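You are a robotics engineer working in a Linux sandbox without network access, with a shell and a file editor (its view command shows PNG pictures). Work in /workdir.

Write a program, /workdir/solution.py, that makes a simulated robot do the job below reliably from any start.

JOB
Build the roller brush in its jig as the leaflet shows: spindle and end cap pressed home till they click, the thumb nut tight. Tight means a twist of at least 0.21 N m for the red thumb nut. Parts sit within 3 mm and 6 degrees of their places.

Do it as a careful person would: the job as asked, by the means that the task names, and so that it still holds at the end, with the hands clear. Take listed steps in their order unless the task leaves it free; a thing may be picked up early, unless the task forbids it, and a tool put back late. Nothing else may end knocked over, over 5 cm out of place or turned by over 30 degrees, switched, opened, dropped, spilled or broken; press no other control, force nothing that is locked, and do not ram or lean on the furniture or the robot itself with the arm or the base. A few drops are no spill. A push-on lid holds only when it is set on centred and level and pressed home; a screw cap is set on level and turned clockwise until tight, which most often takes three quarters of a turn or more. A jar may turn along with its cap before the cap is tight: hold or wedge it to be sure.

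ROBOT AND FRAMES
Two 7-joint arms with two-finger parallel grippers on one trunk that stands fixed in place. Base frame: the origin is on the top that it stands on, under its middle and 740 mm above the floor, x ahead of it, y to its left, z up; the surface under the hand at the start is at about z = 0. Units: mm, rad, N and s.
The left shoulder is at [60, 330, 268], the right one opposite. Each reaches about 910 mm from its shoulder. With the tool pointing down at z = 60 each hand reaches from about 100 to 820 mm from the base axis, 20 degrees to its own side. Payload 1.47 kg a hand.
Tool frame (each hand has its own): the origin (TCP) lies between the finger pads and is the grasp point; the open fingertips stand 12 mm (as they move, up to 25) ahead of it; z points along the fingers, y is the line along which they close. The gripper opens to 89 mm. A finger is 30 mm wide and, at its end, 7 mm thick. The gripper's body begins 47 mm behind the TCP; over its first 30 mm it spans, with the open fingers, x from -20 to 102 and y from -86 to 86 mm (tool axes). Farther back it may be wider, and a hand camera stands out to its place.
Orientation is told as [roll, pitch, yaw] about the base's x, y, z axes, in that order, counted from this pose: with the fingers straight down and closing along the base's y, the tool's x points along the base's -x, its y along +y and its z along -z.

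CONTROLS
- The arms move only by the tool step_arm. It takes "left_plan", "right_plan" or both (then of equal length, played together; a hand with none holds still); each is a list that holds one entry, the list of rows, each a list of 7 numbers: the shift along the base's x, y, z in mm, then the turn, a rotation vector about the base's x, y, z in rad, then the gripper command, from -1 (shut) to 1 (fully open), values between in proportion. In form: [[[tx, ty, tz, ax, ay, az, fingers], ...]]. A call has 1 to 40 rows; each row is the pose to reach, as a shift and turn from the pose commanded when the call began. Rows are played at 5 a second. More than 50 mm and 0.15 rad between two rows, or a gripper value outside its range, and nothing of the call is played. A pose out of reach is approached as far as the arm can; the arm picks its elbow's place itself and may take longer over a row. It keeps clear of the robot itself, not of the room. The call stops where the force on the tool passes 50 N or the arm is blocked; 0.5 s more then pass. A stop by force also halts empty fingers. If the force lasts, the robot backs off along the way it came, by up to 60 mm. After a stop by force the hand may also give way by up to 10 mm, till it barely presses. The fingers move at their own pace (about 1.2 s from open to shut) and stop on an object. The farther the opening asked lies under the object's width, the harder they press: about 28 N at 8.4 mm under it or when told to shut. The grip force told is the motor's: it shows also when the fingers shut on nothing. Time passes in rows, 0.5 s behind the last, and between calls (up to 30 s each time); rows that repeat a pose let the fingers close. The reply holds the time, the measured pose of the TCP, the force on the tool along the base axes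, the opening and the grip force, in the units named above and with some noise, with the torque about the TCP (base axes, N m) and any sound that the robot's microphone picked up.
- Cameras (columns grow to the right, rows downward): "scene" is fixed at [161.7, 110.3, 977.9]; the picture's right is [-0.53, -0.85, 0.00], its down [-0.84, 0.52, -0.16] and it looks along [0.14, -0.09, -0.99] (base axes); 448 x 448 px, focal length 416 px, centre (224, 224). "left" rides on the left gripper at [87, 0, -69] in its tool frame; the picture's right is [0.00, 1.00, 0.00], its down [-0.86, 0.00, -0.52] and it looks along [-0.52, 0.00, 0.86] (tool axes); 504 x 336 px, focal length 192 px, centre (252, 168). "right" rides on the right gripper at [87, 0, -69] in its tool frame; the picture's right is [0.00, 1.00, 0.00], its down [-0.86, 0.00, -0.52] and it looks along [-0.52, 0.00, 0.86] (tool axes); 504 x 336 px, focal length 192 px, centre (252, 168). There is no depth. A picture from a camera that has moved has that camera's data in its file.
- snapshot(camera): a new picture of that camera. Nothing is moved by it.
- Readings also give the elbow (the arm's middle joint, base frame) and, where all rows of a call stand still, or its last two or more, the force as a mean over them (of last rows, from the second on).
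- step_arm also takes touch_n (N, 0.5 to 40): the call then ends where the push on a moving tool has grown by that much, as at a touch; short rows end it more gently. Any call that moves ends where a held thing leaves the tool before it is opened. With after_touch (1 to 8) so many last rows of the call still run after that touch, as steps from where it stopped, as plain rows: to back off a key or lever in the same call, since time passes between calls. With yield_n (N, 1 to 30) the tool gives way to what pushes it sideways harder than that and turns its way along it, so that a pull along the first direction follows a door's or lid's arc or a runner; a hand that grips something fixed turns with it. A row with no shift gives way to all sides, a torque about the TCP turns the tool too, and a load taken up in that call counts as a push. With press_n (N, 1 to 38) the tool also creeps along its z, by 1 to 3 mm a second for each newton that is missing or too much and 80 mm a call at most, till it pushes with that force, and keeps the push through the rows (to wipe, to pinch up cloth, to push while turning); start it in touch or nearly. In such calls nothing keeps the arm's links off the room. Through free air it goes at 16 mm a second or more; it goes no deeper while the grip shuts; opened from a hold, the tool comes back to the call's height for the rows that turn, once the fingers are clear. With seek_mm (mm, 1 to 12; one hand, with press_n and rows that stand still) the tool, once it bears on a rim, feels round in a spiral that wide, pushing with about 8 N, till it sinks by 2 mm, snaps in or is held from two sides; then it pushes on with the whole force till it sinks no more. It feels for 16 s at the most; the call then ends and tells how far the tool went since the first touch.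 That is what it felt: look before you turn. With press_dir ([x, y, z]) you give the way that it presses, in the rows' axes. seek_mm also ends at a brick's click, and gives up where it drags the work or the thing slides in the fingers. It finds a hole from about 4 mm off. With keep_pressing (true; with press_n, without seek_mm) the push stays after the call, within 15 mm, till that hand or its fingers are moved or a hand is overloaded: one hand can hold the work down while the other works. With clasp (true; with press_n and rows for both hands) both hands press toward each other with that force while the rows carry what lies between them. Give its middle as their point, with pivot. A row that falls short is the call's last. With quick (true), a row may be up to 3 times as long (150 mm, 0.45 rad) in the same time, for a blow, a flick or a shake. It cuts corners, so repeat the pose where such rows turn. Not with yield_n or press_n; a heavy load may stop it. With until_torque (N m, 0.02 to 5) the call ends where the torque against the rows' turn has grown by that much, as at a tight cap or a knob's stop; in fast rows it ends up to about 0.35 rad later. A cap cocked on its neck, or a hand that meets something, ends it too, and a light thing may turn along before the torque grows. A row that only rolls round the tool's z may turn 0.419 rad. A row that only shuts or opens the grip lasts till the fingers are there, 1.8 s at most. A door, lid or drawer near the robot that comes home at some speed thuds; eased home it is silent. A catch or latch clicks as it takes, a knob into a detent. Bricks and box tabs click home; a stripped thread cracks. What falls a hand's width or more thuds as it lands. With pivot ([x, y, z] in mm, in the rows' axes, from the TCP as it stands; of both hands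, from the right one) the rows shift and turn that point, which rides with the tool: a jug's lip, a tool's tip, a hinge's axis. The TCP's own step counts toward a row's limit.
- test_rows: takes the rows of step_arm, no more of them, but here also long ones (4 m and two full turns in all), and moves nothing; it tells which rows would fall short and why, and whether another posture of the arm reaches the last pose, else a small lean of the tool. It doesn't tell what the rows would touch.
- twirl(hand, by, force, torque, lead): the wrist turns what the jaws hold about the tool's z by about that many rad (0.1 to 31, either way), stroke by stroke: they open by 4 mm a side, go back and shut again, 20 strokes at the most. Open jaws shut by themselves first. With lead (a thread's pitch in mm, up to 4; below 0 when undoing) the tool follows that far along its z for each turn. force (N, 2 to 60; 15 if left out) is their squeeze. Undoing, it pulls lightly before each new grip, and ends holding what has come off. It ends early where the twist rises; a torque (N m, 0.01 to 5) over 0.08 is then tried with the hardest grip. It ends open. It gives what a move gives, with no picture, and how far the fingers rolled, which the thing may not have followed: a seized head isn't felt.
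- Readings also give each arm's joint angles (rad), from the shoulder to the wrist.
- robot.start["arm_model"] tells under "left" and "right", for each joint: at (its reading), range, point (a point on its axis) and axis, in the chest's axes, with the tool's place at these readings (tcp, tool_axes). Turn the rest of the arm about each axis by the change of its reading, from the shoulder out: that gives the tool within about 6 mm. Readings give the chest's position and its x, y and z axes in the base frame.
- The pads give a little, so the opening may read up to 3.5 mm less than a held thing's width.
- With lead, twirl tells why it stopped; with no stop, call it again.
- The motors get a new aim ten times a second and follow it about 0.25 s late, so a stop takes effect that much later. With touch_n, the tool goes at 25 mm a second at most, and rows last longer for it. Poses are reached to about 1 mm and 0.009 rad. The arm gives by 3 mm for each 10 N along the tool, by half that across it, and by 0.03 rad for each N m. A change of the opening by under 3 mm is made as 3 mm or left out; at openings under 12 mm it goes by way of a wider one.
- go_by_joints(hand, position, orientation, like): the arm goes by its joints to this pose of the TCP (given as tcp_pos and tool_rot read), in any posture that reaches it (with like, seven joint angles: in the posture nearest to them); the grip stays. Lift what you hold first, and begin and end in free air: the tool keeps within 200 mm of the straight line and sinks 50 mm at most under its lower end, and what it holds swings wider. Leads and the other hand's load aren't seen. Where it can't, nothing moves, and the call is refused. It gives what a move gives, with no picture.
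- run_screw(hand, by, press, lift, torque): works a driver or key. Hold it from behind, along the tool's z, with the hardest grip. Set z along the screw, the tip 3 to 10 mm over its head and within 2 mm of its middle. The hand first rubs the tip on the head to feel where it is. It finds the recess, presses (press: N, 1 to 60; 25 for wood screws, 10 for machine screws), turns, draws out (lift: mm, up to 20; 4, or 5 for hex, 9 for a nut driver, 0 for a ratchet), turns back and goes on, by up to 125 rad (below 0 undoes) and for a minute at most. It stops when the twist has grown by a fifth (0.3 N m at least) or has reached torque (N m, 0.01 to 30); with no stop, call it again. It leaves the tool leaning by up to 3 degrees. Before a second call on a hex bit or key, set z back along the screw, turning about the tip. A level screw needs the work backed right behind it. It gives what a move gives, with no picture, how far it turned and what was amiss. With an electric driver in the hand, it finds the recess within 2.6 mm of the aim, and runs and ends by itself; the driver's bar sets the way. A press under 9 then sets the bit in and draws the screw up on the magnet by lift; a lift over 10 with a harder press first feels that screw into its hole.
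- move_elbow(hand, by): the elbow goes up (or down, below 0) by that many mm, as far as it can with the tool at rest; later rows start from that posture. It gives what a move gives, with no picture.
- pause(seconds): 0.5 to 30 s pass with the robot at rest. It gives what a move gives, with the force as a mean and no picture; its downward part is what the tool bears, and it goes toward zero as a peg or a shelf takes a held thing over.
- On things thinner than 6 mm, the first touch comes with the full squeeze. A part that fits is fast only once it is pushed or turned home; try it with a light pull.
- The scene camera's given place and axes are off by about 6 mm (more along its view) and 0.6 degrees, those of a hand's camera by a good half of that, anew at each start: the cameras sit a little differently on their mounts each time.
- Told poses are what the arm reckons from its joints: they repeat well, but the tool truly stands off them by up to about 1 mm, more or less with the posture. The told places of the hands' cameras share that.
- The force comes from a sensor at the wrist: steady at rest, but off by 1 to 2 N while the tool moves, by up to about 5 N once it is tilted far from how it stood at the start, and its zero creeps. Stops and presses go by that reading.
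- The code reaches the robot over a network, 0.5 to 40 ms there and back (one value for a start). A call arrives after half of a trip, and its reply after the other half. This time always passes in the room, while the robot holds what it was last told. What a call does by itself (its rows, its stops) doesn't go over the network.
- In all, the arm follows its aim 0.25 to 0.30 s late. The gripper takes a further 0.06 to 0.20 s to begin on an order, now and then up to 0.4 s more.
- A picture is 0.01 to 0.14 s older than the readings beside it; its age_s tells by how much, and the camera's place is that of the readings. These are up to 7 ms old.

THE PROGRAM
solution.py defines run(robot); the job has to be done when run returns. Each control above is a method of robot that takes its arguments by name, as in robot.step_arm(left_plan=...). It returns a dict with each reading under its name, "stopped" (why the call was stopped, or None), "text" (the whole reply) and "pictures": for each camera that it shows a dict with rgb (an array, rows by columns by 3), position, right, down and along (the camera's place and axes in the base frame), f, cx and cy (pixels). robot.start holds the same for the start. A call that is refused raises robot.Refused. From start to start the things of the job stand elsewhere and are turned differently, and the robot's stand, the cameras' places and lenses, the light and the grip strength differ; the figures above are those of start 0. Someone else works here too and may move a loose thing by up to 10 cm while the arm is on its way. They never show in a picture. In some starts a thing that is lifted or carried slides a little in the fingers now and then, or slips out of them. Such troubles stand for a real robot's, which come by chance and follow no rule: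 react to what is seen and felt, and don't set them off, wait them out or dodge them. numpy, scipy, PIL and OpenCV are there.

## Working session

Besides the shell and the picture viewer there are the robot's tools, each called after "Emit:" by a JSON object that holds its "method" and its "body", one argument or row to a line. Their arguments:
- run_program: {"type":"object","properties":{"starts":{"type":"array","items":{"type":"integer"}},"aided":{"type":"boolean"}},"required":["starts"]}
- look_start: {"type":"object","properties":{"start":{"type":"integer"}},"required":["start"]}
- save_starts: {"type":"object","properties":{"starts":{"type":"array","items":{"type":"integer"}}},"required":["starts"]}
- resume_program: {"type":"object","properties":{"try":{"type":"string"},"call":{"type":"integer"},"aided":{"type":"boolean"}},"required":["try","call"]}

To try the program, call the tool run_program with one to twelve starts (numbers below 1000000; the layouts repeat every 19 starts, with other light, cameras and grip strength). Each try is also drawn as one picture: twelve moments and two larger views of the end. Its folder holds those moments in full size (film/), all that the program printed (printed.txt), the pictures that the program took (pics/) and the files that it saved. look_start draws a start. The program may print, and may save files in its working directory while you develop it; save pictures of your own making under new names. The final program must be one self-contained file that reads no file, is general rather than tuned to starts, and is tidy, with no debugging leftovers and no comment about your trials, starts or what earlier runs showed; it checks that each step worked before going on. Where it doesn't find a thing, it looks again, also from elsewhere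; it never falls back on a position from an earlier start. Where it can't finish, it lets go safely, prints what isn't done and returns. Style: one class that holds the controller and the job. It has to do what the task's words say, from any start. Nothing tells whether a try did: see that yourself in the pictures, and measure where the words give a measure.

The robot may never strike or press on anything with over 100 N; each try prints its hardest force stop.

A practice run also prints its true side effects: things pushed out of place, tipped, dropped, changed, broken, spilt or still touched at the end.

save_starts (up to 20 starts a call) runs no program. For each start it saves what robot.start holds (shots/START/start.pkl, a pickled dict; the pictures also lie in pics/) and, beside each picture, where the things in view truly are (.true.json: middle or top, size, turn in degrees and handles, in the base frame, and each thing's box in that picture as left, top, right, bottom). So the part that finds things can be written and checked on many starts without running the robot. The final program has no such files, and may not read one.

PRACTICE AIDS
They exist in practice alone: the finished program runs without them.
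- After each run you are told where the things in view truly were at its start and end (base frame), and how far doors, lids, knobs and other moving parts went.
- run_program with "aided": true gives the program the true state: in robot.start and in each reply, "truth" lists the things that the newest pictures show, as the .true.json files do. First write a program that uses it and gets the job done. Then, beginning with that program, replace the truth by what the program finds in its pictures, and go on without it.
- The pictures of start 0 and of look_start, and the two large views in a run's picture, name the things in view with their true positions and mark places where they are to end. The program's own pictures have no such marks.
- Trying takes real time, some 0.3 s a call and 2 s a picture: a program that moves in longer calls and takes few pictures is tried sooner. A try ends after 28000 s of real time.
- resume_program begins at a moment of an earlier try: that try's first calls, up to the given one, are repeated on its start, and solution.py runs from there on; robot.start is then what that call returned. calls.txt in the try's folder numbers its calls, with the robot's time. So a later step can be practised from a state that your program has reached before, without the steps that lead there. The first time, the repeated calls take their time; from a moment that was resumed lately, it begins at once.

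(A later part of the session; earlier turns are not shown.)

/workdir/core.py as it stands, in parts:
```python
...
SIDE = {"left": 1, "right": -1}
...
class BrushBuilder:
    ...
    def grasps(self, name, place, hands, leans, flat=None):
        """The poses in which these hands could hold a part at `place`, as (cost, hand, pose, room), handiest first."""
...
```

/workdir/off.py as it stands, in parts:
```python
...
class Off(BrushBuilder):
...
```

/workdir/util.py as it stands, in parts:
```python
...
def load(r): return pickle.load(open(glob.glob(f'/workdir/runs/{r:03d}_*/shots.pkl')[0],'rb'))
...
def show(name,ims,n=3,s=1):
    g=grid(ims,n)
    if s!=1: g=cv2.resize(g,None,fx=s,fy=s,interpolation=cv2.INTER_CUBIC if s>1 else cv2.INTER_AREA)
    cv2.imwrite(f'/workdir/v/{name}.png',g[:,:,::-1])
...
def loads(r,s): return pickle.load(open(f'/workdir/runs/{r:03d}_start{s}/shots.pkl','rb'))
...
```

```bash
cd /workdir; sed -n 660,960p core.py; cat dev.py r2.py ed.py lg.sh
```

```text
            seen = self.sight(hand, name, place)
            if seen is None:
                self.survey()
            elif np.linalg.norm(seen - place) < 10:
                break
        else:
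            raise Setback(f"the {name} isn't where it was seen")
        pose[:3] += seen - place
        self.go(hand, self.backed(pose, 45 if name == "spindle" else 30))
        if self.nudge(hand, *(pose[:3] - self.tcp(hand)), touch=6) and self.tcp(hand)[2] > pose[2] + 3:
            self.go(hand, self.backed(pose, 90))
            self.survey()
            raise Setback(f"something is in the way of the {name}")
        if name == "spindle":
            closer = self.steel_rim(self.study(self.look(hand, "collar")), name, seen)
            seen = seen if closer is None else closer
        self.grip(hand, 2 * kind.radius - 10)
        held = (seen - self.tcp(hand)) @ self.axes(hand)
        self.note("gripped", name, self.width(hand), held.round(2), self.pose(hand).round(2))
        if not -3 < self.width(hand) - 2 * kind.radius < 1.2:
            self.grip(hand, self.opening(name))
            self.go(hand, self.backed(pose, 90))
            raise Setback(f"the fingers didn't close on the {name}")
        self.forget(seen)
        self.holding, self.held, self.taken_at = name, held * [1, 0, 1], self.pose(hand)
        return hand

    def release(self, hand):
        name, self.holding = self.holding, None
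        self.grip(hand, self.opening(name))
        self.note("released", name, self.tcp(hand), [l for l in self.now["text"].split("\n") if "heard" in l])

    def free_spots(self, name, near):
        """Free spots on the table from which an upright hand can take a part to the jig, nearest first."""
        spots = [np.array([x, y, 0.]) for x in range(130, 470, 20) for y in range(-320, 600, 20)]
        for spot in sorted(spots, key=lambda spot: math.dist(spot[:2], near[:2])):
            takers = [hand for hand in self.socket if 250 < self.polar(hand, spot)[0] < 600]
            if takers and np.linalg.norm(self.obstacles(spot)[:, :2] - spot[:2], axis=1).min() > KINDS[name].radius + 18:
                if any(room > 8 for *_, room in self.grasps(name, spot, takers, (0,))):
                    yield spot

    def set_aside(self, hand):
        """Puts the held part down where it can be taken upright."""
        name, start = self.holding, self.pose(hand)
        away = self.backed(start, 90 * (start[2] < 100))
        lean = min(LEANS, key=lambda lean: abs(lean - start[4]))
        for spot in self.free_spots(name, start):
            plan = self.reachable(self.grasps(name, spot, [hand], (lean,)), 6, [away])
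            if plan:
                break
        else:
            raise Setback(f"there is no room to put the {name} down")
        self.note("aside", spot)
        pose = np.r_[spot - attitude(*plan[1][3:]) @ self.held, plan[1][3:]]
        self.go(hand, away, *self.route(hand, away, self.backed(pose, 90)), self.backed(pose, 20))
        self.nudge(hand, *(pose[:3] - self.tcp(hand) - [0, 0, 2]), touch=4)
        self.release(hand)
        self.loose.append((name, spot[:2]))
        self.go(hand, self.backed(self.pose(hand), 90))

    def fetch(self, name):
        """Picks a part so that an upright hand that reaches the jig holds it; returns that hand."""
        for _ in range(3):
            hand = self.pick(name)
            if hand in self.socket and abs(self.pose(hand)[4]) < .1:
                return hand
            self.set_aside(hand)
        raise Setback(f"the {name} can't be taken upright")

    # ---------------------------------------------------------------- assembly

    def part(self, hand):
        """Where the middle of the held part's underside is."""
        return self.tcp(hand) + self.axes(hand) @ self.held

    def over_socket(self, hand, height, yaw):
        return np.r_[np.r_[self.socket[hand][:2], height] - attitude(yaw) @ self.held, yaw, 0]

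    def yaw_at_jig(self, hand, flat=None):
        """The yaw for work at the jig that is nearest to the present one; a flat at `flat` meets the socket's."""
        pose, socket = self.pose(hand), self.socket[hand]
        yaw = self.yaw_at(hand, socket, np.clip(self.turn_at(hand, socket, pose[3]), 1, 4.2))
        return yaw if flat is None else yaw + wrap(socket[2] - flat - (yaw - pose[3]), TAU / 6)

    def seat(self, name):
        """The height at which the underside of this part, the next in turn, comes to lie."""
        return {"spindle": SPINDLE_FOOT, "cap": CAP_SEAT}.get(name, self.stack_top)

    def sag(self, view, name, place):
        """How far the held part has slid down the fingers, by the edges of its rims."""
        kind = KINDS[name]
        image = cv2.GaussianBlur(np.log(view["rgb"].astype(np.float32) + 8), (0, 0), .6)
        toward = math.atan2(*(view["position"] - place)[1::-1])
        arcs = [(kind.radius, kind.height, math.pi), (kind.radius, kind.height, 0), (kind.radius, 0, 0)]
        arcs += [(kind.bore, kind.height, 0), (kind.bore, kind.height, math.pi)] * (kind.bore > 0)
        drops, score = np.arange(-2, kind.height - kind.tips - 1, .25), 0
        for radius, height, middle in arcs:
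            c, s = heading(toward + middle + np.linspace(-.85, .85, 25))
            inner, outer = (self.sample(view, image, place[0] + r * c, place[1] + r * s, place[2] + height - drops[:, None])
                            for r in (radius - .7, radius + .7))
            score += np.tanh(5 * np.linalg.norm(outer - inner, axis=2)).mean(1) / len(arcs)
        return drops[(score - .005 * abs(drops)).argmax()]

    def inspect(self, hand):
        """Measures how the part hangs in the fingers; returns the yaw of a flat of its hole, if it has one."""
        name, kind, view = self.holding, KINDS[self.holding], self.look(hand, "held " + self.holding)
        sag = self.sag(view, name, self.part(hand))
        self.note("inspect", name, sag, self.width(hand))
        if sag > 1.5:
            self.held = self.held + [0, 0, sag]
        if kind.sides:
            return self.fit(view, self.part(hand) + [0, 0, kind.height], kind.bore, kind.sides, search=4)[1]
        return None

    def lower(self, hand, goal, enough, rim, touch):
        """Lowers the held part to `goal`, or at least to `enough`, feeling for the way where it sticks.

        Above `rim` it has missed the hole; below, it is turned a little till its flats fit.
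        """
        for twist in (.05, -.1, .15, -.2, .27, -.34, .42, -.5, 0):
            self.nudge(hand, z=goal - self.part(hand)[2], touch=touch)
            self.note("lowered", self.holding, self.part(hand).round(1), goal, self.now[hand + "_ft_force"])
            if self.part(hand)[2] < enough:
                return
            if self.part(hand)[2] > rim:
                self.seek(hand)
                if self.part(hand)[2] < enough:
                    return
            if self.part(hand)[2] > rim or KINDS[self.holding].sides:
                self.nudge(hand, z=4)
                self.nudge(hand, turn=twist)
        raise Setback(f"the {self.holding} sticks")

    def put_on(self, name, enough):
        """Fetches a part and threads it on the spindle, as far as the hand can follow; returns the hand."""
        hand = self.fetch(name)
        if name == "bearing":
            self.nudge(hand, z=15, stride=5)
        self.travel(hand, self.over_socket(hand, SPINDLE_TOP + 20, self.yaw_at_jig(hand)), hold=1)
        flat = self.inspect(hand)
        self.go(hand, self.over_socket(hand, SPINDLE_TOP + 4, self.yaw_at_jig(hand, flat)), hold=1)
        self.aim(hand, .6 if name in STACK else .35)
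        goal = max(self.seat(name) + (1 if name in STACK else -3), PALM_CLEAR - self.held[2])
        self.lower(hand, goal, max(enough, goal + 4), SPINDLE_TOP - 5 if name in STACK else enough, 9 if name in STACK else 5)
        return hand

    def shows(self, hand, name, underside):
        """Looks from above the jig whether this part is on the spindle at this height."""
        kind, socket = KINDS[name], self.socket[hand]
        self.travel(hand, [*socket[:2], TRAVEL_Z, self.yaw_at_jig(hand), 0], hold=1)
        view = self.study(self.look(hand, "after " + name))
        angles = math.atan2(*(socket - view["position"])[1::-1]) + np.linspace(.9, TAU - .9, 40)[:, None]
        radii = np.linspace(min(kind.bore + 3, kind.radius - 4), kind.radius - 2.5, 6)
        share = self.sample(view, self.coloured(view, name), socket[0] + radii * np.cos(angles),
                            socket[1] + radii * np.sin(angles), underside + kind.height).mean()
        self.note("shows", name, underside, round(float(share), 2))
        return share > .6

    def seat_spindle(self):
        hand = self.pick("spindle")
        self.nudge(hand, z=30, stride=10)
        yaw = self.yaw_at_jig(hand, self.pose(hand)[3] + TAU / 4)
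        self.travel(hand, self.over_socket(hand, 60, yaw))
        self.look(hand, "held spindle")
        self.nudge(hand, z=-26, touch=5)
        self.aim(hand)
        self.lower(hand, SPINDLE_FOOT - 3, SPINDLE_FOOT + 10, SPINDLE_FOOT + 10, 8)
        self.push_home(hand, "spindle")
        self.release(hand)

    def put_back(self, hand):
        """Stands the held spindle in the block again."""
        self.travel(hand, self.taken_at + [0, 0, 35, 0, 0])
        self.nudge(hand, z=-36, touch=5)
        if self.tcp(hand)[2] > self.taken_at[2] + 8:
            self.seek(hand)
        self.release(hand)

    def screw_nut(self):
        """Screws the nut down; it counts as tight once a fresh grip at its seat can hardly turn it."""
        hand = self.put_on("nut", THREAD_TOP + 3)
        self.holding, tight = None, False
        for _ in range(8):
            reply = self.call("twirl", hand=hand, by=6 if tight else 31, force=15, torque=NUT_TORQUE, lead=0 if tight else NUT_PITCH)
            self.note("twirl", reply["stopped"], self.part(hand), reply["fingers rolled"], reply["strokes"])
            stopped = "torque asked" in (reply["stopped"] or "")
            self.gap[hand] = self.opening("nut")
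            if tight and stopped:
                return
            tight = stopped
            self.nudge(hand, z=self.stack_top + 1 - self.part(hand)[2] if tight else max(self.stack_top - self.part(hand)[2], 0))
            self.aim(hand)
        raise Setback("the nut didn't get tight")

    def press_cap(self):
        hand = self.put_on("cap", CAP_SEAT + 4)
        self.release(hand)
        if not self.clicked:
            self.nudge(hand, z=KINDS["cap"].height + 5)
            self.grip(hand, 0)
            self.nudge(hand, z=-15, touch=4)
            self.push_home(hand, "cap")

    def mount_part(self, name):
        self.clicked = False
        if name == "spindle":
            return self.seat_spindle()
        if name == "nut":
            self.screw_nut()
        elif name == "cap":
            self.press_cap()
        else:
            self.release(self.put_on(name, self.seat(name) + 2.5))
        if not self.shows(self.active, name, self.seat(name)):
            raise Setback(f"the {name} isn't in its place")

    # ---------------------------------------------------------------- the job

    def find_jig(self):
        """Maps the table and has each arm that reaches the jig measure its socket."""
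        views = self.photograph_table()
        found = self.spot(views, "jig")
        if not found or found[0][0] < .68:
            raise Setback("the jig isn't to be seen")
        self.jig = found[0][1]
        self.map_table(views)
        for hand in ("right", "left"):
            if self.polar(hand, self.jig)[0] < 620:
                self.calibrate(hand)
        if not self.socket:
            raise Setback("the jig's socket isn't to be seen")
        self.map_table(views)

    def let_go(self):
        """Draws the working hand back, puts down what it holds and parks it."""
        hand = self.active
        if hand is None:
            return
        if not self.holding:
            self.grip(hand, max(self.gap[hand], self.width(hand) + 12))
        if self.tcp(hand)[2] < TRAVEL_Z - 60:
            self.go(hand, self.backed(self.pose(hand), 60))
        if self.holding == "spindle":
            self.put_back(hand)
        elif self.holding:
            self.set_aside(hand)
        self.park(hand)

    def recover(self, name):
        """Clears up after a setback; tells whether the part has come to its place all the same."""
        hand = self.active
        over_jig = hand in self.socket and math.dist(self.tcp(hand)[:2], self.socket[hand][:2]) < 12
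        dropped_there = over_jig and not self.holding and name in STACK + ["bearing"]
        self.let_go()
        self.unwind(hand)
        if dropped_there and self.shows(hand, name, self.seat(name)):
            return True
        if self.socket:
            self.survey()
        return False

    def build(self):
        for hand in SIDE:
            self.nudge(hand, z=340 - self.tcp(hand)[2])
        for hand in SIDE:
            self.unwind(hand)
        setbacks = 0
        while self.todo:
            name = self.todo[0]
            try:
                if not self.socket:
                    self.find_jig()
                self.mount_part(name)
            except Setback as setback:
                print(f"Setback: {setback}.")
                self.note("SETBACK", setback)
                setbacks += 1
                if setbacks > 4:
                    raise
                if not self.recover(name):
                    continue
            self.stack_top += KINDS[name].height * (name != "spindle")
            self.todo.pop(0)
            setbacks = 0
        self.park(self.active)
import pickle
np.set_printoptions(suppress=True, linewidth=200)
class Dev(BrushBuilder):
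    def __init__(s, robot):
        super().__init__(robot); s.shots=[]; s.log=open('log.txt','w')
    def note(s,*w):
        print('%6.1f'%s.now['time_s'],*w,file=s.log,flush=True)
    def look(s,hand,tag=''):
        v=super().look(hand,tag)
        s.shots.append(dict({k:x for k,x in v.items() if k not in('light','tint')},tag=tag,time=s.now['time_s'],truth=s.now.get('truth'),mount=s.mount[hand].copy(),table=s.table_tint.get(hand)))
        return v
    def save(s):
        pickle.dump(s.shots,open('shots.pkl','wb'))
        pickle.dump({k:v for k,v in s.__dict__.items() if k not in('robot','log','shots','now')},open('state.pkl','wb'))
    def recover(s,name):
        s.note('TEXT',s.now['text'][-400:].replace('\n',' | '))
        s.look(s.active or 'left','setback'); s.save()
        return super().recover(name)
    def go(s,hand,*a,**k):
        try: super().go(hand,*a,**k)
        finally:
            e=np.array(s.now[hand+'_elbow']); 
            if e[2]<470: s.note('ELBOW',hand,e,s.pose(hand).round(2),s.now[hand+'_joint angles'])
def run(robot):
    b=Dev(robot)
    try: b.build(); print('DONE')
    except Setback as e: print('GAVE UP',b.todo[0],e)
    finally: b.save()
import re
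def sub(old,new,f='core.py'):
    s=open(f).read(); assert s.count(old)==1,(s.count(old),old[:60]); open(f,'w').write(s.replace(old,new))
def method(name,new,f='core.py'):
    """replace a whole method (with its decorator)"""
    s=open(f).read()
    m=re.search(r'(    @staticmethod\n)?    def %s\(.*?(?=\n    (?:def |@|# -----)|\n\n\S|\Z)'%name,s,re.S); assert m,name
    open(f,'w').write(s[:m.start()]+new.strip('\n')+'\n'+s[m.end():])
#!/bin/bash
# lg.sh run start pattern before after
grep -v -E " (aim|test|fit|map) " runs/$(printf %03d $1)_start$2/log.txt | grep -m ${6:-1} -B $4 -A $5 -E "$3" | cut -c1-${W:-190}
```

```bash
cd /workdir; cat h12.py off.py util.py; ls runs | tail -30; ls shots | head -40
```

```text
from off import *
import time
# offline check of the set-aside planner with true layouts
for st in range(19):
    S=survey(st); b=Off(True)
    V=[b.old(s) for s in S]
    for h in SIDE: b.table_tint[h]=b.commonest_tint([v for v in V if v['hand']==h])
    V=[b.study(v) for v in V]; b.jig=b.spot(V,'jig')[0][1]; b.map_table(V)
    b.socket={h:np.r_[b.jig[:2],0] for h in SIDE if b.polar(h,b.jig)[0]<620}; b.active='left'
    out=['jigyaw %.1f'%b.jig[2]]
    c=b.grasps('spindle',b.in_block('spindle'),b.socket,(0,),b.block[2])[0]; out.append('spindle room %.0f'%c[3])
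    b.todo=b.todo[1:]
    c=b.grasps('bearing',b.in_block('bearing'),SIDE,LEANS)[0]; out.append('bearing %.1f %.0f'%(c[2][4],c[3]))
    for n,xy in list(b.loose):
        p=np.r_[xy,0]; c=b.grasps(n,p,SIDE,LEANS)
        if not c: out.append(f'{n} {xy.round()} NONE'); continue
        cost,h,pose,room=c[0]
        if room<2: out.append(f'{n} {xy.round()} room {room:.0f}')
        if pose[4]!=0 or h not in b.socket:
            keep=b.loose; b.forget(p); t=time.time(); got=None
            for k,spot in enumerate(b.free_spots(n,pose)):
                if any(r>6 for *_,r in b.grasps(n,spot,[h],(pose[4],))): got=spot; break
            b.loose=keep
            out.append(f'{n} {xy.round()} {h[0]} {pose[4]} -> {None if got is None else got[:2]} {time.time()-t:.0f}s')
    print(st,' | '.join(out))
"""offline helpers"""
from util import *
import types,sys
exec(open('/workdir/core.py').read())
np.set_printoptions(suppress=True, linewidth=200)
class Off(BrushBuilder):
    def __init__(s,quiet=False):
        super().__init__(types.SimpleNamespace(start={})); s.quiet=quiet
    def note(s,*w):
        if not s.quiet: print(*w)
    def view(s,v):
        colour=np.log(cv2.GaussianBlur(v['rgb'].astype(np.float32),(0,0),1.)+6)
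        return dict(v,light=colour.mean(2),tint=colour[...,[0,2]]-colour[...,[1]])
    def old(s,sh):
        h=sh['cam']; return s.view(dict(sh['pic'],hand=h,tcp=np.array(sh['state'][h+'_tcp_pos']),axes=attitude(*sh['state'][h+'_tool_rot'][::-1]),gap=89))
NAMES={'guard disc':'disc','green bristle ring':'green','blue bristle ring':'blue','orange fin ring':'orange','brush spacer':'spacer','red thumb nut':'nut','black end cap':'cap','ball bearing':'bearing','brush spindle':'spindle'}
import pickle, cv2, numpy as np, json, glob
def L(s): return pickle.load(open(f'/workdir/shots/{s}/start.pkl','rb'))
def truth(s):
    out={}
    for c in ('scene','left','right'):
        for t in json.load(open(f'/workdir/shots/{s}/pics/000_{c}.true.json'))['things']:
            out[(t['name'],tuple(t['centre']))]=t
    return list(out.values())
def ray(p,u,v):
    d=p['along']+p['right']*(u-p['cx'])/p['f']+p['down']*(v-p['cy'])/p['f']
    return p['position'],d/np.linalg.norm(d)
def tri(rs):
    A=np.zeros((3,3));b=np.zeros(3)
    for o,d in rs:
        M=np.eye(3)-np.outer(d,d);A+=M;b+=M@o
    return np.linalg.solve(A,b)
def proj(p,X):
    d=np.asarray(X,float)-p['position']; z=d@p['along']
    return np.stack([p['cx']+p['f']*(d@p['right'])/z,p['cy']+p['f']*(d@p['down'])/z],-1)
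def load(r): return pickle.load(open(glob.glob(f'/workdir/runs/{r:03d}_*/shots.pkl')[0],'rb'))
def grid(ims,n):
    h=max(i.shape[0] for i in ims);w=max(i.shape[1] for i in ims)
    out=np.zeros((h*((len(ims)+n-1)//n),w*min(n,len(ims)),3),np.uint8)
    for k,i in enumerate(ims):
        if i.ndim==2: i=np.dstack([i]*3)
        out[k//n*h:k//n*h+i.shape[0],k%n*w:k%n*w+i.shape[1]]=i
    return out
def show(name,ims,n=3,s=1):
    g=grid(ims,n)
    if s!=1: g=cv2.resize(g,None,fx=s,fy=s,interpolation=cv2.INTER_CUBIC if s>1 else cv2.INTER_AREA)
    cv2.imwrite(f'/workdir/v/{name}.png',g[:,:,::-1])
def ortho(p,c,a,b,wa,wb,res=0.25):
    """resample picture on the plane through c spanned by a (right), b (down)"""
    u,v=np.meshgrid(np.arange(-wa,wa,res),np.arange(-wb,wb,res))
    X=np.asarray(c,float)+u[...,None]*np.asarray(a,float)+v[...,None]*np.asarray(b,float)
    q=proj(p,X).astype(np.float32)
    return cv2.remap(p['rgb'],q[...,0]-0.5,q[...,1]-0.5,cv2.INTER_CUBIC)
def loads(r,s): return pickle.load(open(f'/workdir/runs/{r:03d}_start{s}/shots.pkl','rb'))
def survey(s): return loads(15 if s<9 else 16,s)
def true_of(S):
    out={}
    for s in S:
        t=s['truth']; t=t['things'] if isinstance(t,dict) else t
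        for x in t: out[(x['name'],tuple(x['centre']))]=x
    return list(out.values())
017_start7
018_start0
018_start11
018_start7
019_start11
020_start11
021_start0
021_start1
021_start10
021_start11
021_start12
021_start13
021_start14
021_start17
021_start2
021_start4
021_start8
021_start9
022_start20
022_start22
022_start23
022_start24
022_start25
022_start28
022_start29
022_start30
022_start34
022_start35
022_start36
022_start37
0
1
10
11
12
13
14
15
16
17
18
2
3
4
5
6
7
8
9
```

```bash
cd /workdir; W=220 ./lg.sh 22 23 "SETBACK" 22 3 1; echo ......; grep -n SETBACK runs/022_start23/log.txt; ls runs/022_start23 runs/022_start23/film
```

```text
 270.0 spots orange [(0.9, [395.0, 148.0])]
 271.2 ELBOW right [ 245.1 -209.9  469. ] [393.7  147.5   60.9   -0.74   0.  ] [0.435, 0.682, 0.625, 1.726, -0.49, 0.895, -1.134]
 274.9 gripped orange 50.9 [-0.31 -0.01 30.1 ] [393.3  148.    30.1   -0.74   0.  ]
 277.7 inspect orange 1.0 50.9
 282.1 stopped stopped in row 2 (right hand): the force on the tool changed by as much as was asked; the commanded pose now lies on the row's lin [260.2 160.7 214.9] [0.1, -0.6, 0.5] [-0.03, 0.01, -0.01]
 282.1 lowered orange [260.6 160.5 184.8] 150.90047312315178 [0.1, -0.6, 0.5]
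 284.9 stopped stopped in row 1 (right hand): the force on the tool changed by as much as was asked; the commanded pose now lies on the row's lin [261.  160.  214.2] [0.2, -0.9, -0.1] [-0.06, -0.01, -0.01]
 284.9 lowered orange [261.3 159.8 184.1] 150.90047312315178 [0.2, -0.9, -0.1]
 287.6 stopped stopped in row 1 (right hand): the force on the tool changed by as much as was asked; the commanded pose now lies on the row's lin [261.  160.1 214.3] [0.1, -1.0, -0.3] [-0.02, 0.0, -0.01]
 287.6 lowered orange [261.4 159.8 184.2] 150.90047312315178 [0.1, -1.0, -0.3]
 290.5 stopped stopped in row 1 (right hand): the force on the tool changed by as much as was asked; the commanded pose now lies on the row's lin [261.  160.1 214.2] [0.1, -1.2, -0.1] [-0.04, -0.03, -0.02]
 290.5 lowered orange [261.4 159.9 184.1] 150.90047312315178 [0.1, -1.2, -0.1]
 293.4 stopped stopped in row 1 (right hand): the force on the tool changed by as much as was asked; the commanded pose now lies on the row's lin [260.6 160.5 215.1] [0.2, -1.0, 0.0] [-0.05, 0.02, -0.02]
 293.4 lowered orange [260.9 160.2 185. ] 150.90047312315178 [0.2, -1.0, 0.0]
 296.4 stopped stopped in row 1 (right hand): the force on the tool changed by as much as was asked; the commanded pose now lies on the row's lin [261.4 160.2 214.3] [0.1, -1.1, -0.4] [-0.06, 0.04, -0.02]
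 296.4 lowered orange [261.8 160.  184.2] 150.90047312315178 [0.1, -1.1, -0.4]
 299.5 stopped stopped in row 1 (right hand): the force on the tool changed by as much as was asked; the commanded pose now lies on the row's lin [260.6 160.2 214.8] [-0.2, -1.2, -0.1] [-0.02, 0.0, -0.01]
 299.5 lowered orange [260.9 159.9 184.7] 150.90047312315178 [-0.2, -1.2, -0.1]
 302.6 stopped stopped in row 1 (right hand): the force on the tool changed by as much as was asked; the commanded pose now lies on the row's lin [261.2 160.  214.3] [-0.3, -1.4, -0.5] [-0.04, 0.0, -0.02]
 302.6 lowered orange [261.6 159.9 184.2] 150.90047312315178 [-0.3, -1.4, -0.5]
 305.9 stopped stopped in row 1 (right hand): the force on the tool changed by as much as was asked; the commanded pose now lies on the row's lin [260.6 160.1 215. ] [-0.2, -1.1, 0.2] [-0.08, 0.02, -0.02]
 305.9 lowered orange [260.8 159.8 184.9] 150.90047312315178 [-0.2, -1.1, 0.2]
 307.4 SETBACK the orange sticks
 307.4 TEXT .0, -0.8] | right_mean force: [0.32, 0.21, -0.67] | right_torque: [0.0, 0.07, -0.03] | right_grip_width: 52.3 | right_grasp_force: 27.3 | right_joint angles: [0.497, 0.276, 0.764, 1.806, -0.211, 1.141, -0.841
 308.4 plan right [230.    60.    30.4   -1.23   0.  ] turn 2.4 room 9.9 cost -2.8
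 308.4 aside [230.  60.   0.]
......
156: 307.4 SETBACK the orange sticks
360: 860.2 SETBACK something is in the way of the cap
390: 937.8 SETBACK the left arm fell short
runs/022_start23:
calls.txt
film
film.png
log.txt
pics
printed.txt
shots.pkl
solution.py
state.pkl

runs/022_start23/film:
00_0s.png
01_40s.png
02_64s.png
03_109s.png
04_158s.png
05_197s.png
06_273s.png
07_339s.png
08_481s.png
09_755s.png
10_844s.png
11_941s.png
```

```bash
cd /workdir; sed -n 128,175p runs/022_start23/log.txt | cut -c1-170; grep -n calibrated runs/022_start23/log.txt; grep -A1 "inspect \(green\|blue\|orange\)" runs/022_start23/log.txt | cut -c1-150
```

```text
 259.5 released orange [390.1 140.5  31.5] []
 264.8 plan right [390.   140.    30.4   -0.74   0.  ] turn 1.7 room 19.0 cost -2.6
 270.0 spots orange [(0.9, [395.0, 148.0])]
 270.0 fit [393.43 147.78] off [-1.57  0.28] r 6.10 yaw 26.2 score 1.01 res 0.078
 271.2 ELBOW right [ 245.1 -209.9  469. ] [393.7  147.5   60.9   -0.74   0.  ] [0.435, 0.682, 0.625, 1.726, -0.49, 0.895, -1.134]
 274.9 gripped orange 50.9 [-0.31 -0.01 30.1 ] [393.3  148.    30.1   -0.74   0.  ]
 277.7 inspect orange 1.0 50.9
 277.7 fit [259.73 160.83] off [-0.58  0.42] r 6.15 yaw 28.6 score 1.05 res 0.072
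 278.7 aim [-0.39  1.02]
 279.5 aim [ 0.11 -0.48]
 282.1 stopped stopped in row 2 (right hand): the force on the tool changed by as much as was asked; the commanded pose now lies on the row's lin [260.2 160.7 214.9] [0.1
 282.1 lowered orange [260.6 160.5 184.8] 150.90047312315178 [0.1, -0.6, 0.5]
 284.9 stopped stopped in row 1 (right hand): the force on the tool changed by as much as was asked; the commanded pose now lies on the row's lin [261.  160.  214.2] [0.2
 284.9 lowered orange [261.3 159.8 184.1] 150.90047312315178 [0.2, -0.9, -0.1]
 287.6 stopped stopped in row 1 (right hand): the force on the tool changed by as much as was asked; the commanded pose now lies on the row's lin [261.  160.1 214.3] [0.1
 287.6 lowered orange [261.4 159.8 184.2] 150.90047312315178 [0.1, -1.0, -0.3]
 290.5 stopped stopped in row 1 (right hand): the force on the tool changed by as much as was asked; the commanded pose now lies on the row's lin [261.  160.1 214.2] [0.1
 290.5 lowered orange [261.4 159.9 184.1] 150.90047312315178 [0.1, -1.2, -0.1]
 293.4 stopped stopped in row 1 (right hand): the force on the tool changed by as much as was asked; the commanded pose now lies on the row's lin [260.6 160.5 215.1] [0.2
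 293.4 lowered orange [260.9 160.2 185. ] 150.90047312315178 [0.2, -1.0, 0.0]
 296.4 stopped stopped in row 1 (right hand): the force on the tool changed by as much as was asked; the commanded pose now lies on the row's lin [261.4 160.2 214.3] [0.1
 296.4 lowered orange [261.8 160.  184.2] 150.90047312315178 [0.1, -1.1, -0.4]
 299.5 stopped stopped in row 1 (right hand): the force on the tool changed by as much as was asked; the commanded pose now lies on the row's lin [260.6 160.2 214.8] [-0.
 299.5 lowered orange [260.9 159.9 184.7] 150.90047312315178 [-0.2, -1.2, -0.1]
 302.6 stopped stopped in row 1 (right hand): the force on the tool changed by as much as was asked; the commanded pose now lies on the row's lin [261.2 160.  214.3] [-0.
 302.6 lowered orange [261.6 159.9 184.2] 150.90047312315178 [-0.3, -1.4, -0.5]
 305.9 stopped stopped in row 1 (right hand): the force on the tool changed by as much as was asked; the commanded pose now lies on the row's lin [260.6 160.1 215. ] [-0.
 305.9 lowered orange [260.8 159.8 184.9] 150.90047312315178 [-0.2, -1.1, 0.2]
 307.4 SETBACK the orange sticks
 307.4 TEXT .0, -0.8] | right_mean force: [0.32, 0.21, -0.67] | right_torque: [0.0, 0.07, -0.03] | right_grip_width: 52.3 | right_grasp_force: 27.3 | right_joint angles: 
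 308.4 plan right [230.    60.    30.4   -1.23   0.  ] turn 2.4 room 9.9 cost -2.8
 308.4 aside [230.  60.   0.]
 314.2 stopped stopped in row 1 (right hand): the force on the tool changed by as much as was asked; the commanded pose now lies on the row's lin [230.   61.8  29.5] [-0.
 315.4 released orange [230.   61.8  29.5] []
 343.0 spots green [(0.94, [205.0, 388.0])]
 343.0 spots blue [(0.94, [190.0, 480.0])]
 343.0 spots orange [(0.91, [232.0, 62.0])]
 343.0 spots nut [(0.82, [362.0, 195.0])]
 343.0 spots disc [(0.95, [382.0, 320.0]), (0.54, [510.0, -40.0]), (0.48, [500.0, 115.0]), (0.47, [500.0, 335.0]), (0.44, [25.0, -295.0])]
 343.0 spots cap [(0.91, [315.0, 160.0]), (0.33, [298.0, -365.0]), (0.31, [38.0, 20.0])]
 343.0 spots spacer [(0.92, [80.0, 172.0]), (0.91, [132.0, 0.0]), (0.46, [355.0, -388.0]), (0.45, [40.0, 5.0]), (0.43, [248.0, -385.0])]
 343.0 map [320.         -60.           4.71238898] [('green', [205.0, 388.0]), ('blue', [190.0, 480.0]), ('orange', [232.0, 62.0]), ('nut', [362.0, 195.0]), ('disc', [38
 343.0 plan right [232.5   62.5   30.4   -1.24   0.  ] turn 2.4 room 7.7 cost -2.1
 352.6 spots orange [(0.91, [230.0, 62.0])]
 352.6 fit [230.1   62.72] off [0.1  0.22] r 6.05 yaw 59.5 score 1.00 res 0.089
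 357.4 gripped orange 50.4 [ 0.18  0.2  30.6 ] [230.2   62.5   30.6   -1.24   0.  ]
 360.2 inspect orange 0.0 50.4
 360.2 fit [261.43 160.22] off [ 0.36 -0.66] r 6.11 yaw 59.6 score 1.07 res 0.072
24:  64.5 calibrated right [260.768 160.084   0.52 ] [ 0.0659  0.0441 -1.0248 -0.0071  0.0027  0.011 ] [ 1.5  0.4 -0.2 -0.   1.  -0.6 -0.9 -2.3 -1.3 -0.2 -0.6  0.1 -0.   0.6  1.1  0.7  0.   0.  -0.3 -0.9  0.3  1.4 -0. ]
 179.8 inspect green 0.5 52.8
 179.8 fit [260.47 160.37] off [-0.28  0.38] r 6.20 yaw 37.0 score 1.10 res 0.040
--
 213.6 inspect blue 0.25 52.8
 213.6 fit [261.25 159.71] off [ 0.28 -0.31] r 6.22 yaw 32.8 score 1.02 res 0.047
--
 277.7 inspect orange 1.0 50.9
 277.7 fit [259.73 160.83] off [-0.58  0.42] r 6.15 yaw 28.6 score 1.05 res 0.072
--
 360.2 inspect orange 0.0 50.4
 360.2 fit [261.43 160.22] off [ 0.36 -0.66] r 6.11 yaw 59.6 score 1.07 res 0.072
--
 467.1 inspect blue 1.0 52.8
 467.1 fit [261.69 159.21] off [-0.31 -0.51] r 6.25 yaw 26.0 score 1.01 res 0.065
--
 557.4 inspect green 0.5 52.8
 557.4 fit [260.66 159.53] off [-0.34 -0.15] r 6.26 yaw 32.6 score 1.06 res 0.061
```

```bash
cd /workdir; cat > h14.py <<'E'
from off import *
S=loads(22,23); b=Off()
ims=[]
for s in S:
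    if s['tag'].startswith('held orange') or s['tag'].startswith('held blue'):
        print(s['tag'],s['time'])
        ims.append(cv2.resize(s['rgb'][90:250,172:332],None,fx=3,fy=3,interpolation=cv2.INTER_CUBIC))
show('a',ims,4)
E
python3 h14.py
```

```text
held blue 213.6
held orange 277.7
held orange 360.2
held blue 467.1
```

View /workdir/v/a.png

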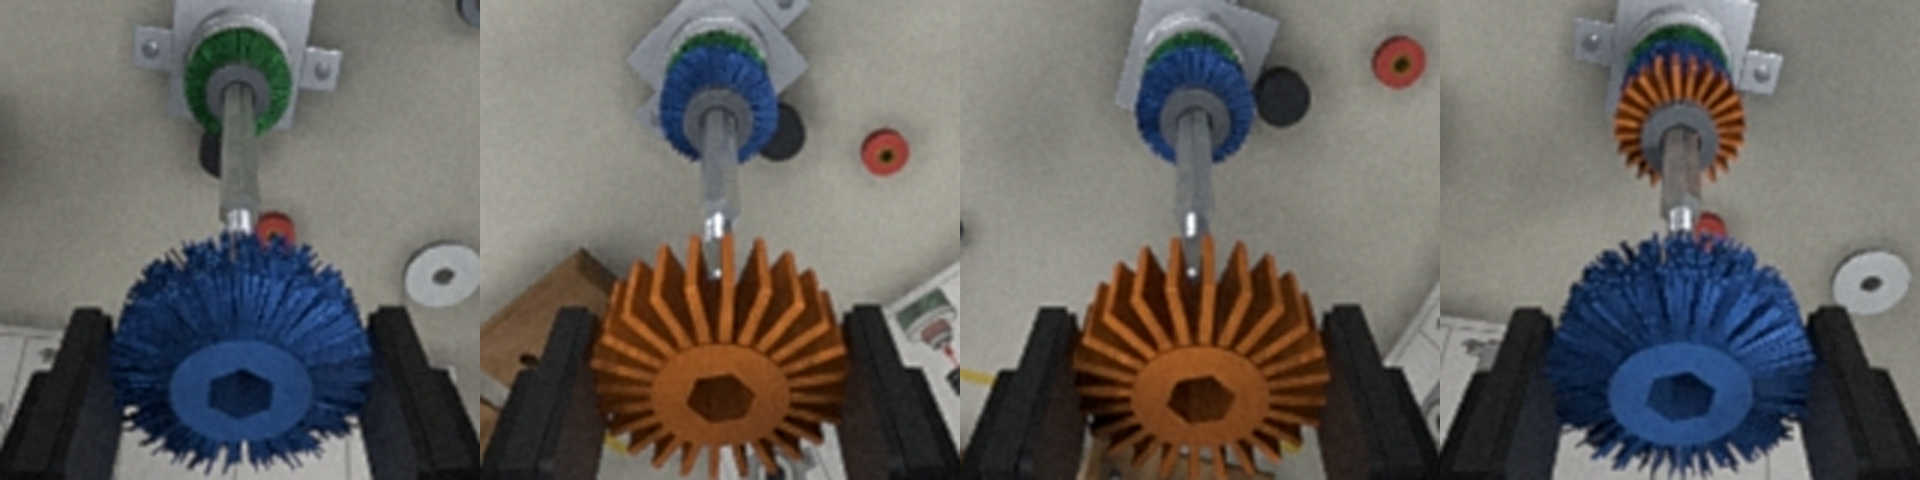

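```bash
cd /workdir; sed -n 345,395p runs/022_start23/log.txt | cut -c1-200; cat > h15.py <<'E'
from off import *
st=pickle.load(open('runs/022_start23/state.pkl','rb')); b=Off(); b.__dict__.update(st)
print(b.loose,b.jig,b.stack_top,b.socket)
p=np.r_[315.,160,0]; b.loose=[]
for h in SIDE:
  for lean in (0,-.36,-.25,.3,.45,.6,.8):
    c=b.grasps('cap',p,[h],(lean,))
    if c:
        c=max(c,key=lambda c:c[3]); print(h,lean,c[2].round(2),round(c[3],1),round(c[0],1))
E
python3 h15.py
```

```text
 820.8 lowered bearing [260.8 160.1 202.7] 200 [-0.2, -0.2, 0.3]
 821.9 released bearing [260.5 160.3 228.5] []
 823.3 shows bearing 203 1.0
 828.9 plan left [314.59 159.18  36.82   1.11   0.45] turn 1.7 room -8.0 cost 38.2
 832.2 spots cap [(0.95, [305.0, 155.0])]
 832.2 fit [306.44 155.06] off [1.44 0.06] r 16.04 yaw 0.0 score 0.91 res 0.110
 834.3 stopped stopped in row 1 (left hand): the force on the tool changed by as much as was asked; the commanded pose now lies on the row's line [316.5 165.9  64.6] [2.3, 2.3, 0.9] [-0.07, -0.1, 0.0]
 860.2 spots green []
 860.2 spots blue []
 860.2 spots orange []
 860.2 spots nut []
 860.2 spots disc [(0.56, [508.0, -32.0]), (0.42, [80.0, 372.0]), (0.42, [502.0, 65.0]), (0.4, [500.0, -322.0]), (0.39, [68.0, -285.0])]
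 860.2 spots cap [(0.44, [250.0, -378.0]), (0.39, [268.0, 622.0]), (0.35, [698.0, 78.0]), (0.32, [428.0, 618.0]), (0.31, [-40.0, 622.0])]
 860.2 spots spacer [(0.53, [260.0, 622.0]), (0.44, [498.0, -300.0]), (0.43, [360.0, -388.0]), (0.41, [102.0, 330.0]), (0.4, [268.0, 408.0])]
 860.2 map [324.         -56.           4.71238898] [('cap', [250.0, -378.0])]
 860.2 SETBACK something is in the way of the cap
 860.2 TEXT taken
 873.4 ELBOW left [-104.9  502.1  447. ] [229.9  469.5  340.2    1.     0.45] [0.642, -1.04, -0.833, 2.14, -0.311, 2.028, -2.058]
 883.2 ELBOW left [-70.  524.1 453.1] [329.4 500.7 340.2   1.2   0. ] [0.822, -1.021, -0.78, 2.154, -0.661, 1.791, -1.766]
 890.7 spots green []
 890.7 spots blue []
 890.7 spots orange []
 890.7 spots nut []
 890.7 spots disc [(0.57, [505.0, -30.0]), (0.54, [85.0, 322.0]), (0.45, [492.0, 208.0]), (0.44, [492.0, 270.0]), (0.42, [40.0, 370.0])]
 890.7 spots cap [(0.39, [152.0, 622.0]), (0.37, [245.0, -380.0]), (0.33, [298.0, -362.0]), (0.33, [372.0, 618.0]), (0.3, [230.0, 622.0])]
 890.7 spots spacer [(0.69, [318.0, 172.0]), (0.67, [305.0, 148.0]), (0.48, [242.0, -388.0]), (0.44, [242.0, -465.0]), (0.43, [0.0, -38.0])]
 890.7 map [324.         -56.           4.71238898] [('cap', [152.0, 622.0])]
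 900.1 plan left [152.17 623.44  36.46   1.91  -0.36] turn 0.6 room 14.2 cost 5.4
 902.9 ELBOW left [-220.   405.9  332.9] [162.5  592.7  120.5    1.92  -0.36] [0.103, -1.431, -1.082, 2.927, -1.415, 1.623, -1.312]
 902.9 spots cap []
 907.7 ELBOW left [-42.1 554.  435. ] [290.6  500.7  340.2    1.     0.45] [0.962, -1.065, -0.995, 1.944, -0.433, 2.049, -1.963]
 917.6 ELBOW left [-44.  568.  414.1] [329.6  500.3  340.2    1.2    0.01] [1.014, -1.18, -0.785, 2.126, -0.768, 1.936, -1.621]
 925.1 spots green []
 925.1 spots blue []
 925.1 spots orange []
 925.1 spots nut []
 925.1 spots disc [(0.53, [502.0, 208.0]), (0.51, [498.0, 338.0]), (0.5, [578.0, -38.0]), (0.5, [505.0, -35.0]), (0.44, [502.0, 120.0])]
 925.1 spots cap [(0.92, [315.0, 158.0]), (0.4, [298.0, -362.0]), (0.39, [138.0, 622.0]), (0.32, [425.0, 620.0]), (0.31, [295.0, 622.0])]
 925.1 spots spacer [(0.6, [22.0, -28.0]), (0.52, [502.0, -300.0]), (0.5, [300.0, -365.0]), (0.43, [248.0, -385.0]), (0.42, [132.0, 622.0])]
 925.1 map [324.         -56.           4.71238898] [('cap', [315.0, 158.0])]
 933.6 plan left [314.45 156.77  36.82   0.93   0.45] turn 1.5 room -7.8 cost 37.8
 936.8 ELBOW left [113. 567. 440.] [337.2  188.   118.2    0.92   0.45] [1.58, -0.979, -1.375, 2.609, -0.602, 1.047, -1.438]
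 936.8 spots cap [(0.75, [308.0, 155.0])]
 936.8 fit [306.17 156.83] off [-1.33  1.83] r 16.07 yaw 60.0 score 0.95 res 0.134
 937.8 ELBOW left [138.  556.1 445. ] [320.3  171.6   75.6    0.93   0.46] [1.682, -0.929, -1.525, 2.667, -0.66, 0.901, -1.414]
 937.8 SETBACK the left arm fell short
 937.8 TEXT ight_ft_force: [-0.1, 0.2, -0.1] | right_torque: [-0.04, 0.0, -0.02] | right_grip_width: 88.8 | right_grasp_force: 0.0 | right_joint angles: [-0.129, -0.574, -0.314, 2.211, -0.169, 1.484, 
 941.0 ELBOW left [100.1 568.9 441. ] [330.6  188.5  117.8    0.93   0.45] [1.524, -0.981, -1.349, 2.658, -0.606, 1.011, -1.438]
[('cap', array([306.17009881, 156.83343648]))] [260.76782595 160.0842334    0.        ] 210 {'right': array([260.76782595, 160.0842334 ,   0.51977844])}
left 0 [315.   160.    32.76   0.06   0.  ] -19.4 63.4
left -0.36 [314.17 159.45  36.46   3.73  -0.36] -9.8 42.9
left -0.25 [314.14 159.95  35.7    3.2   -0.25] -13.7 51.5
left 0.3 [314.43 159.24  36.09   0.93   0.3 ] -8.7 39.0
left 0.45 [314.59 159.18  36.82   1.11   0.45] -8.0 37.7
left 0.6 [315.71 161.43  36.9    1.11   0.6 ] -8.0 38.0
left 0.8 [318.26 166.54  36.01   1.11   0.8 ] -8.0 38.4
right 0 [315.   160.    32.76  -0.08   0.  ] -19.8 56.6
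right -0.36 [314.19 159.42  36.46  -2.53  -0.36] -10.1 47.3
right -0.25 [314.14 160.07  35.7   -3.22  -0.25] -13.7 53.2
```

```bash
cd /workdir; cat > h16.py <<'E'
from off import *
S=loads(22,23)
ims=[s['rgb'] for s in S if s['time']>840 and s['tag']!='survey']
print([(s['tag'],s['time'],s['hand']) for s in S if s['time']>840 and s['tag']!='survey'])
show('a',ims[:6],3)
E
python3 h16.py
```

```text
[('setback', 860.2, 'right'), ('sight cap', 902.9, 'left'), ('sight cap', 936.8, 'left'), ('setback', 937.8, 'left')]
```

```bash
cd /workdir; cat > h16.py <<'E'
from off import *
S=loads(22,23)
ims=[s['rgb'] for s in S if s['tag'] in('sight cap','after bearing')]
show('a',ims[:4],2,1.5)
E
python3 h16.py
```

```text
(no output)
```

View /workdir/v/a.png

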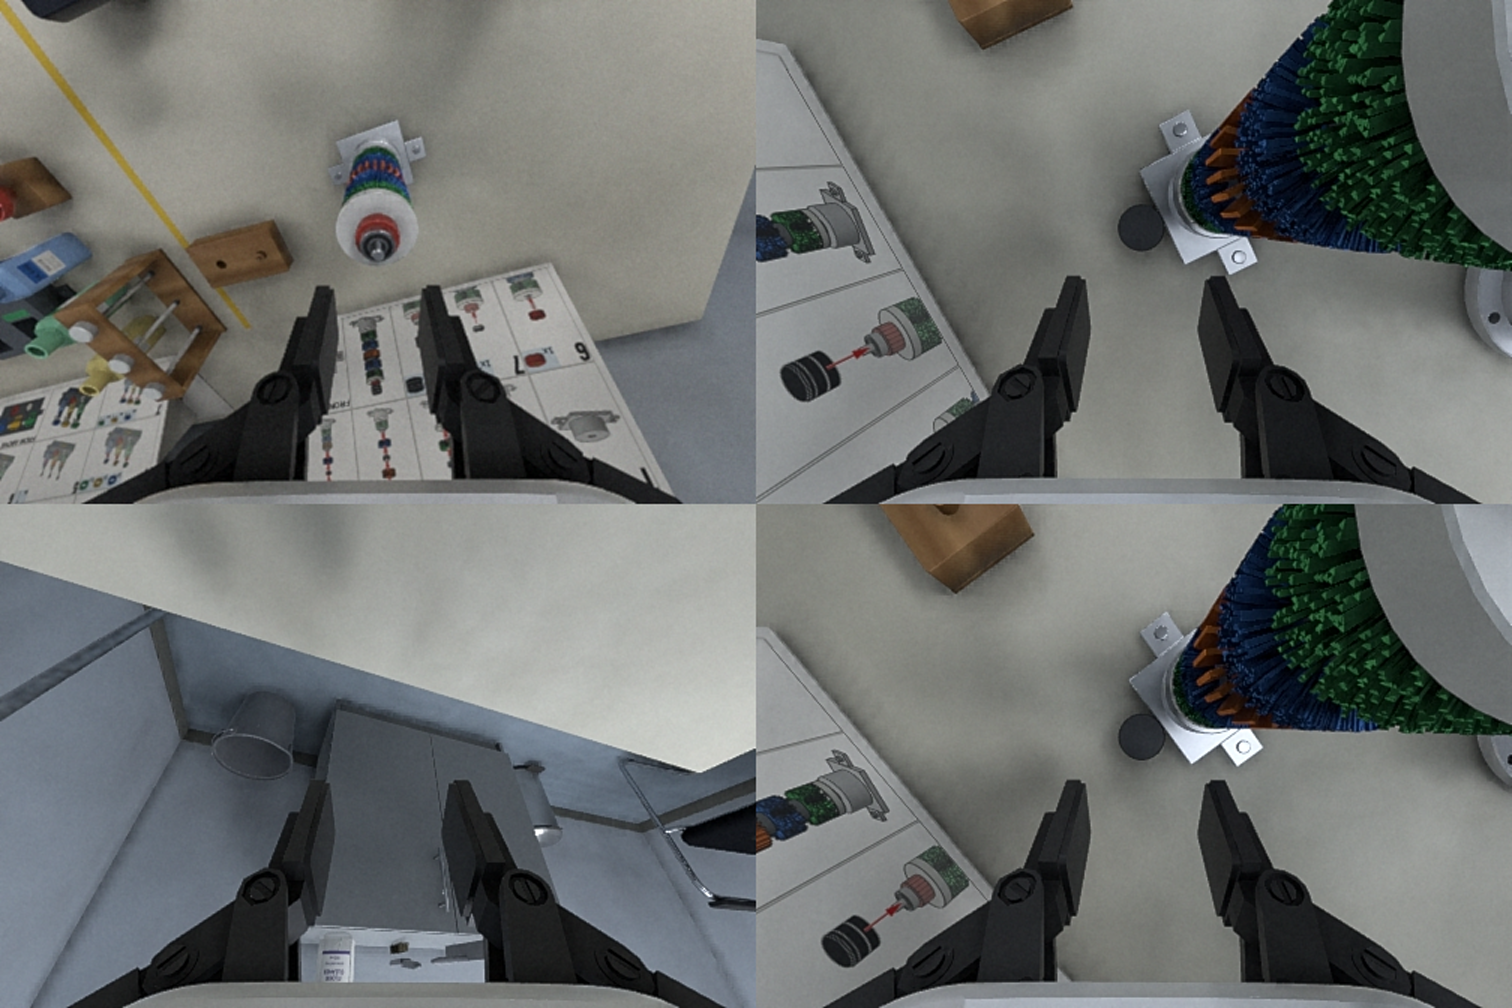

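```bash
cd /workdir; cat > h16.py <<'E'
from off import *
S=loads(22,23); last=None
for s in S:
    t=s['truth']; t=t['things'] if isinstance(t,dict) else t
    for x in t:
        if x['name'] in('black end cap',):
            k={a:b for a,b in x.items() if a not in('box','name','picture','camera')}
            key=tuple(x['centre'])
            if key!=last: print(s['time'],s['tag'],k)
            last=key
for x in t:
    if 'jig' in x['name']: print(x)
E
python3 h16.py; sed -n 1,30p runs/022_start23/log.txt | cut -c1-200
```

```text
14.2 survey {'centre': [314.0, 159.0, 10.0], 'size': [32.0, 32.0, 19.0], 'yaw': -91.0, 'tilt': 0, 'foot_top_z': [0.0, 19.0]}
  31.1 spots green [(0.94, [205.0, 390.0]), (0.78, [62.0, 72.0])]
  31.1 spots blue [(0.94, [172.0, 85.0]), (0.93, [188.0, 482.0])]
  31.1 spots orange [(0.82, [475.0, 430.0])]
  31.1 spots nut [(0.81, [370.0, 198.0])]
  31.1 spots disc [(0.96, [342.0, 72.0]), (0.94, [382.0, 320.0]), (0.57, [500.0, 208.0]), (0.56, [505.0, -35.0]), (0.46, [500.0, 120.0])]
  31.1 spots cap [(0.93, [302.0, 165.0]), (0.44, [300.0, -365.0]), (0.4, [130.0, 628.0]), (0.33, [210.0, 278.0]), (0.3, [290.0, 628.0])]
  31.1 spots spacer [(0.92, [152.0, 192.0]), (0.9, [210.0, 290.0]), (0.86, [135.0, -2.0]), (0.61, [78.0, 170.0]), (0.53, [38.0, 5.0])]
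  31.1 map [324.         -60.           4.71238898] [('green', [205.0, 390.0]), ('green', [62.0, 72.0]), ('blue', [172.0, 85.0]), ('blue', [188.0, 482.0]), ('orange', [475.0, 430.0]), ('nut', [370.0, 
  46.5 fit [260.6  160.65] off [0.6  4.65] r 5.89 yaw 32.0 score 0.95 res 0.056
  47.9 fit [261.21 159.87] off [ 0.61 -0.77] r 5.79 yaw 31.0 score 1.15 res 0.044
  49.5 fit [259.97 158.38] off [-0.38 -0.37] r 5.76 yaw 33.6 score 0.81 res 0.079
  54.9 ELBOW right [ 252.  -223.9  468.8] [261.3  158.8   54.6   -1.42  -0.  ] [0.307, 0.717, 0.979, 1.946, -0.768, 0.909, -0.033]
  54.9 fit [261.89 159.95] off [0.9  0.82] r 5.82 yaw 30.0 score 1.16 res 0.034
  60.2 fit [260.36 160.9 ] off [-0.69  0.93] r 6.09 yaw 32.4 score 0.58 res 0.121
  61.6 ELBOW right [ 276.  -210.9  434.9] [256.4  210.3  130.1    0.08   0.  ] [0.3, 0.911, 1.262, 1.674, -0.911, 1.264, -1.463]
  61.6 fit [261.1  160.47] off [0.22 0.31] r 5.92 yaw 29.1 score 0.78 res 0.121
  63.0 ELBOW right [ 278.9 -303.8  467.9] [265.   110.5  130.     0.08  -0.  ] [-0.119, 0.799, 1.461, 2.061, -0.892, 1.161, -1.473]
  63.0 fit [260.07 160.  ] off [-0.83 -0.18] r 5.96 yaw 29.6 score 0.89 res 0.066
  64.5 ELBOW right [ 294.  -240.   428.8] [261.   160.8   54.5    0.08   0.  ] [0.171, 0.925, 1.197, 1.918, -1.011, 1.072, -1.4]
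  64.5 fit [260.56 159.85] off [-0.21 -0.33] r 5.91 yaw 29.7 score 1.15 res 0.068
  64.5 fit [260.77 160.05] off [ 0.   -0.04] r 5.83 yaw 30.1 score 1.16 res 0.040
  64.5 fit [260.94 159.71] off [ 0.17 -0.38] r 5.85 yaw 29.5 score 1.17 res 0.040
  64.5 fit [260.66 159.93] off [-0.11 -0.15] r 5.91 yaw 29.8 score 1.15 res 0.069
  64.5 calibrated right [260.768 160.084   0.52 ] [ 0.0659  0.0441 -1.0248 -0.0071  0.0027  0.011 ] [ 1.5  0.4 -0.2 -0.   1.  -0.6 -0.9 -2.3 -1.3 -0.2 -0.6  0.1 -0.   0.6  1.1  0.7  0.   0.  -0.3 -0.9
  71.7 ELBOW right [ -27.  -585.1  394. ] [ 330.9  -500.    340.     -1.19   -0.  ] [-2.035, 1.257, 2.372, 2.117, -0.822, 2.011, -1.56]
  75.9 ELBOW left [-148.   195.   431.9] [260.5 159.8 289.4   3.5   0. ] [-0.442, -1.121, 0.679, 2.44, 0.604, 1.691, 0.337]
  77.5 ELBOW left [-160.8  194.8  414.8] [260.7 161.1 130.4   3.5  -0. ] [-0.374, -1.14, 1.042, 2.796, 0.939, 1.333, 0.288]
  77.5 fit [267.75 157.79] off [ 6.98 -2.29] r 6.09 yaw 30.2 score 1.03 res 0.090
  79.1 fit [265.95 157.64] off [-1.8  -0.15] r 6.06 yaw 30.3 score 1.20 res 0.060
  80.7 ELBOW left [-152.   243.1  457.9] [268.7  158.8  229.1    3.5    0.01] [-0.241, -1.007, 0.709, 2.613, 0.586, 1.422, 0.452]
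```

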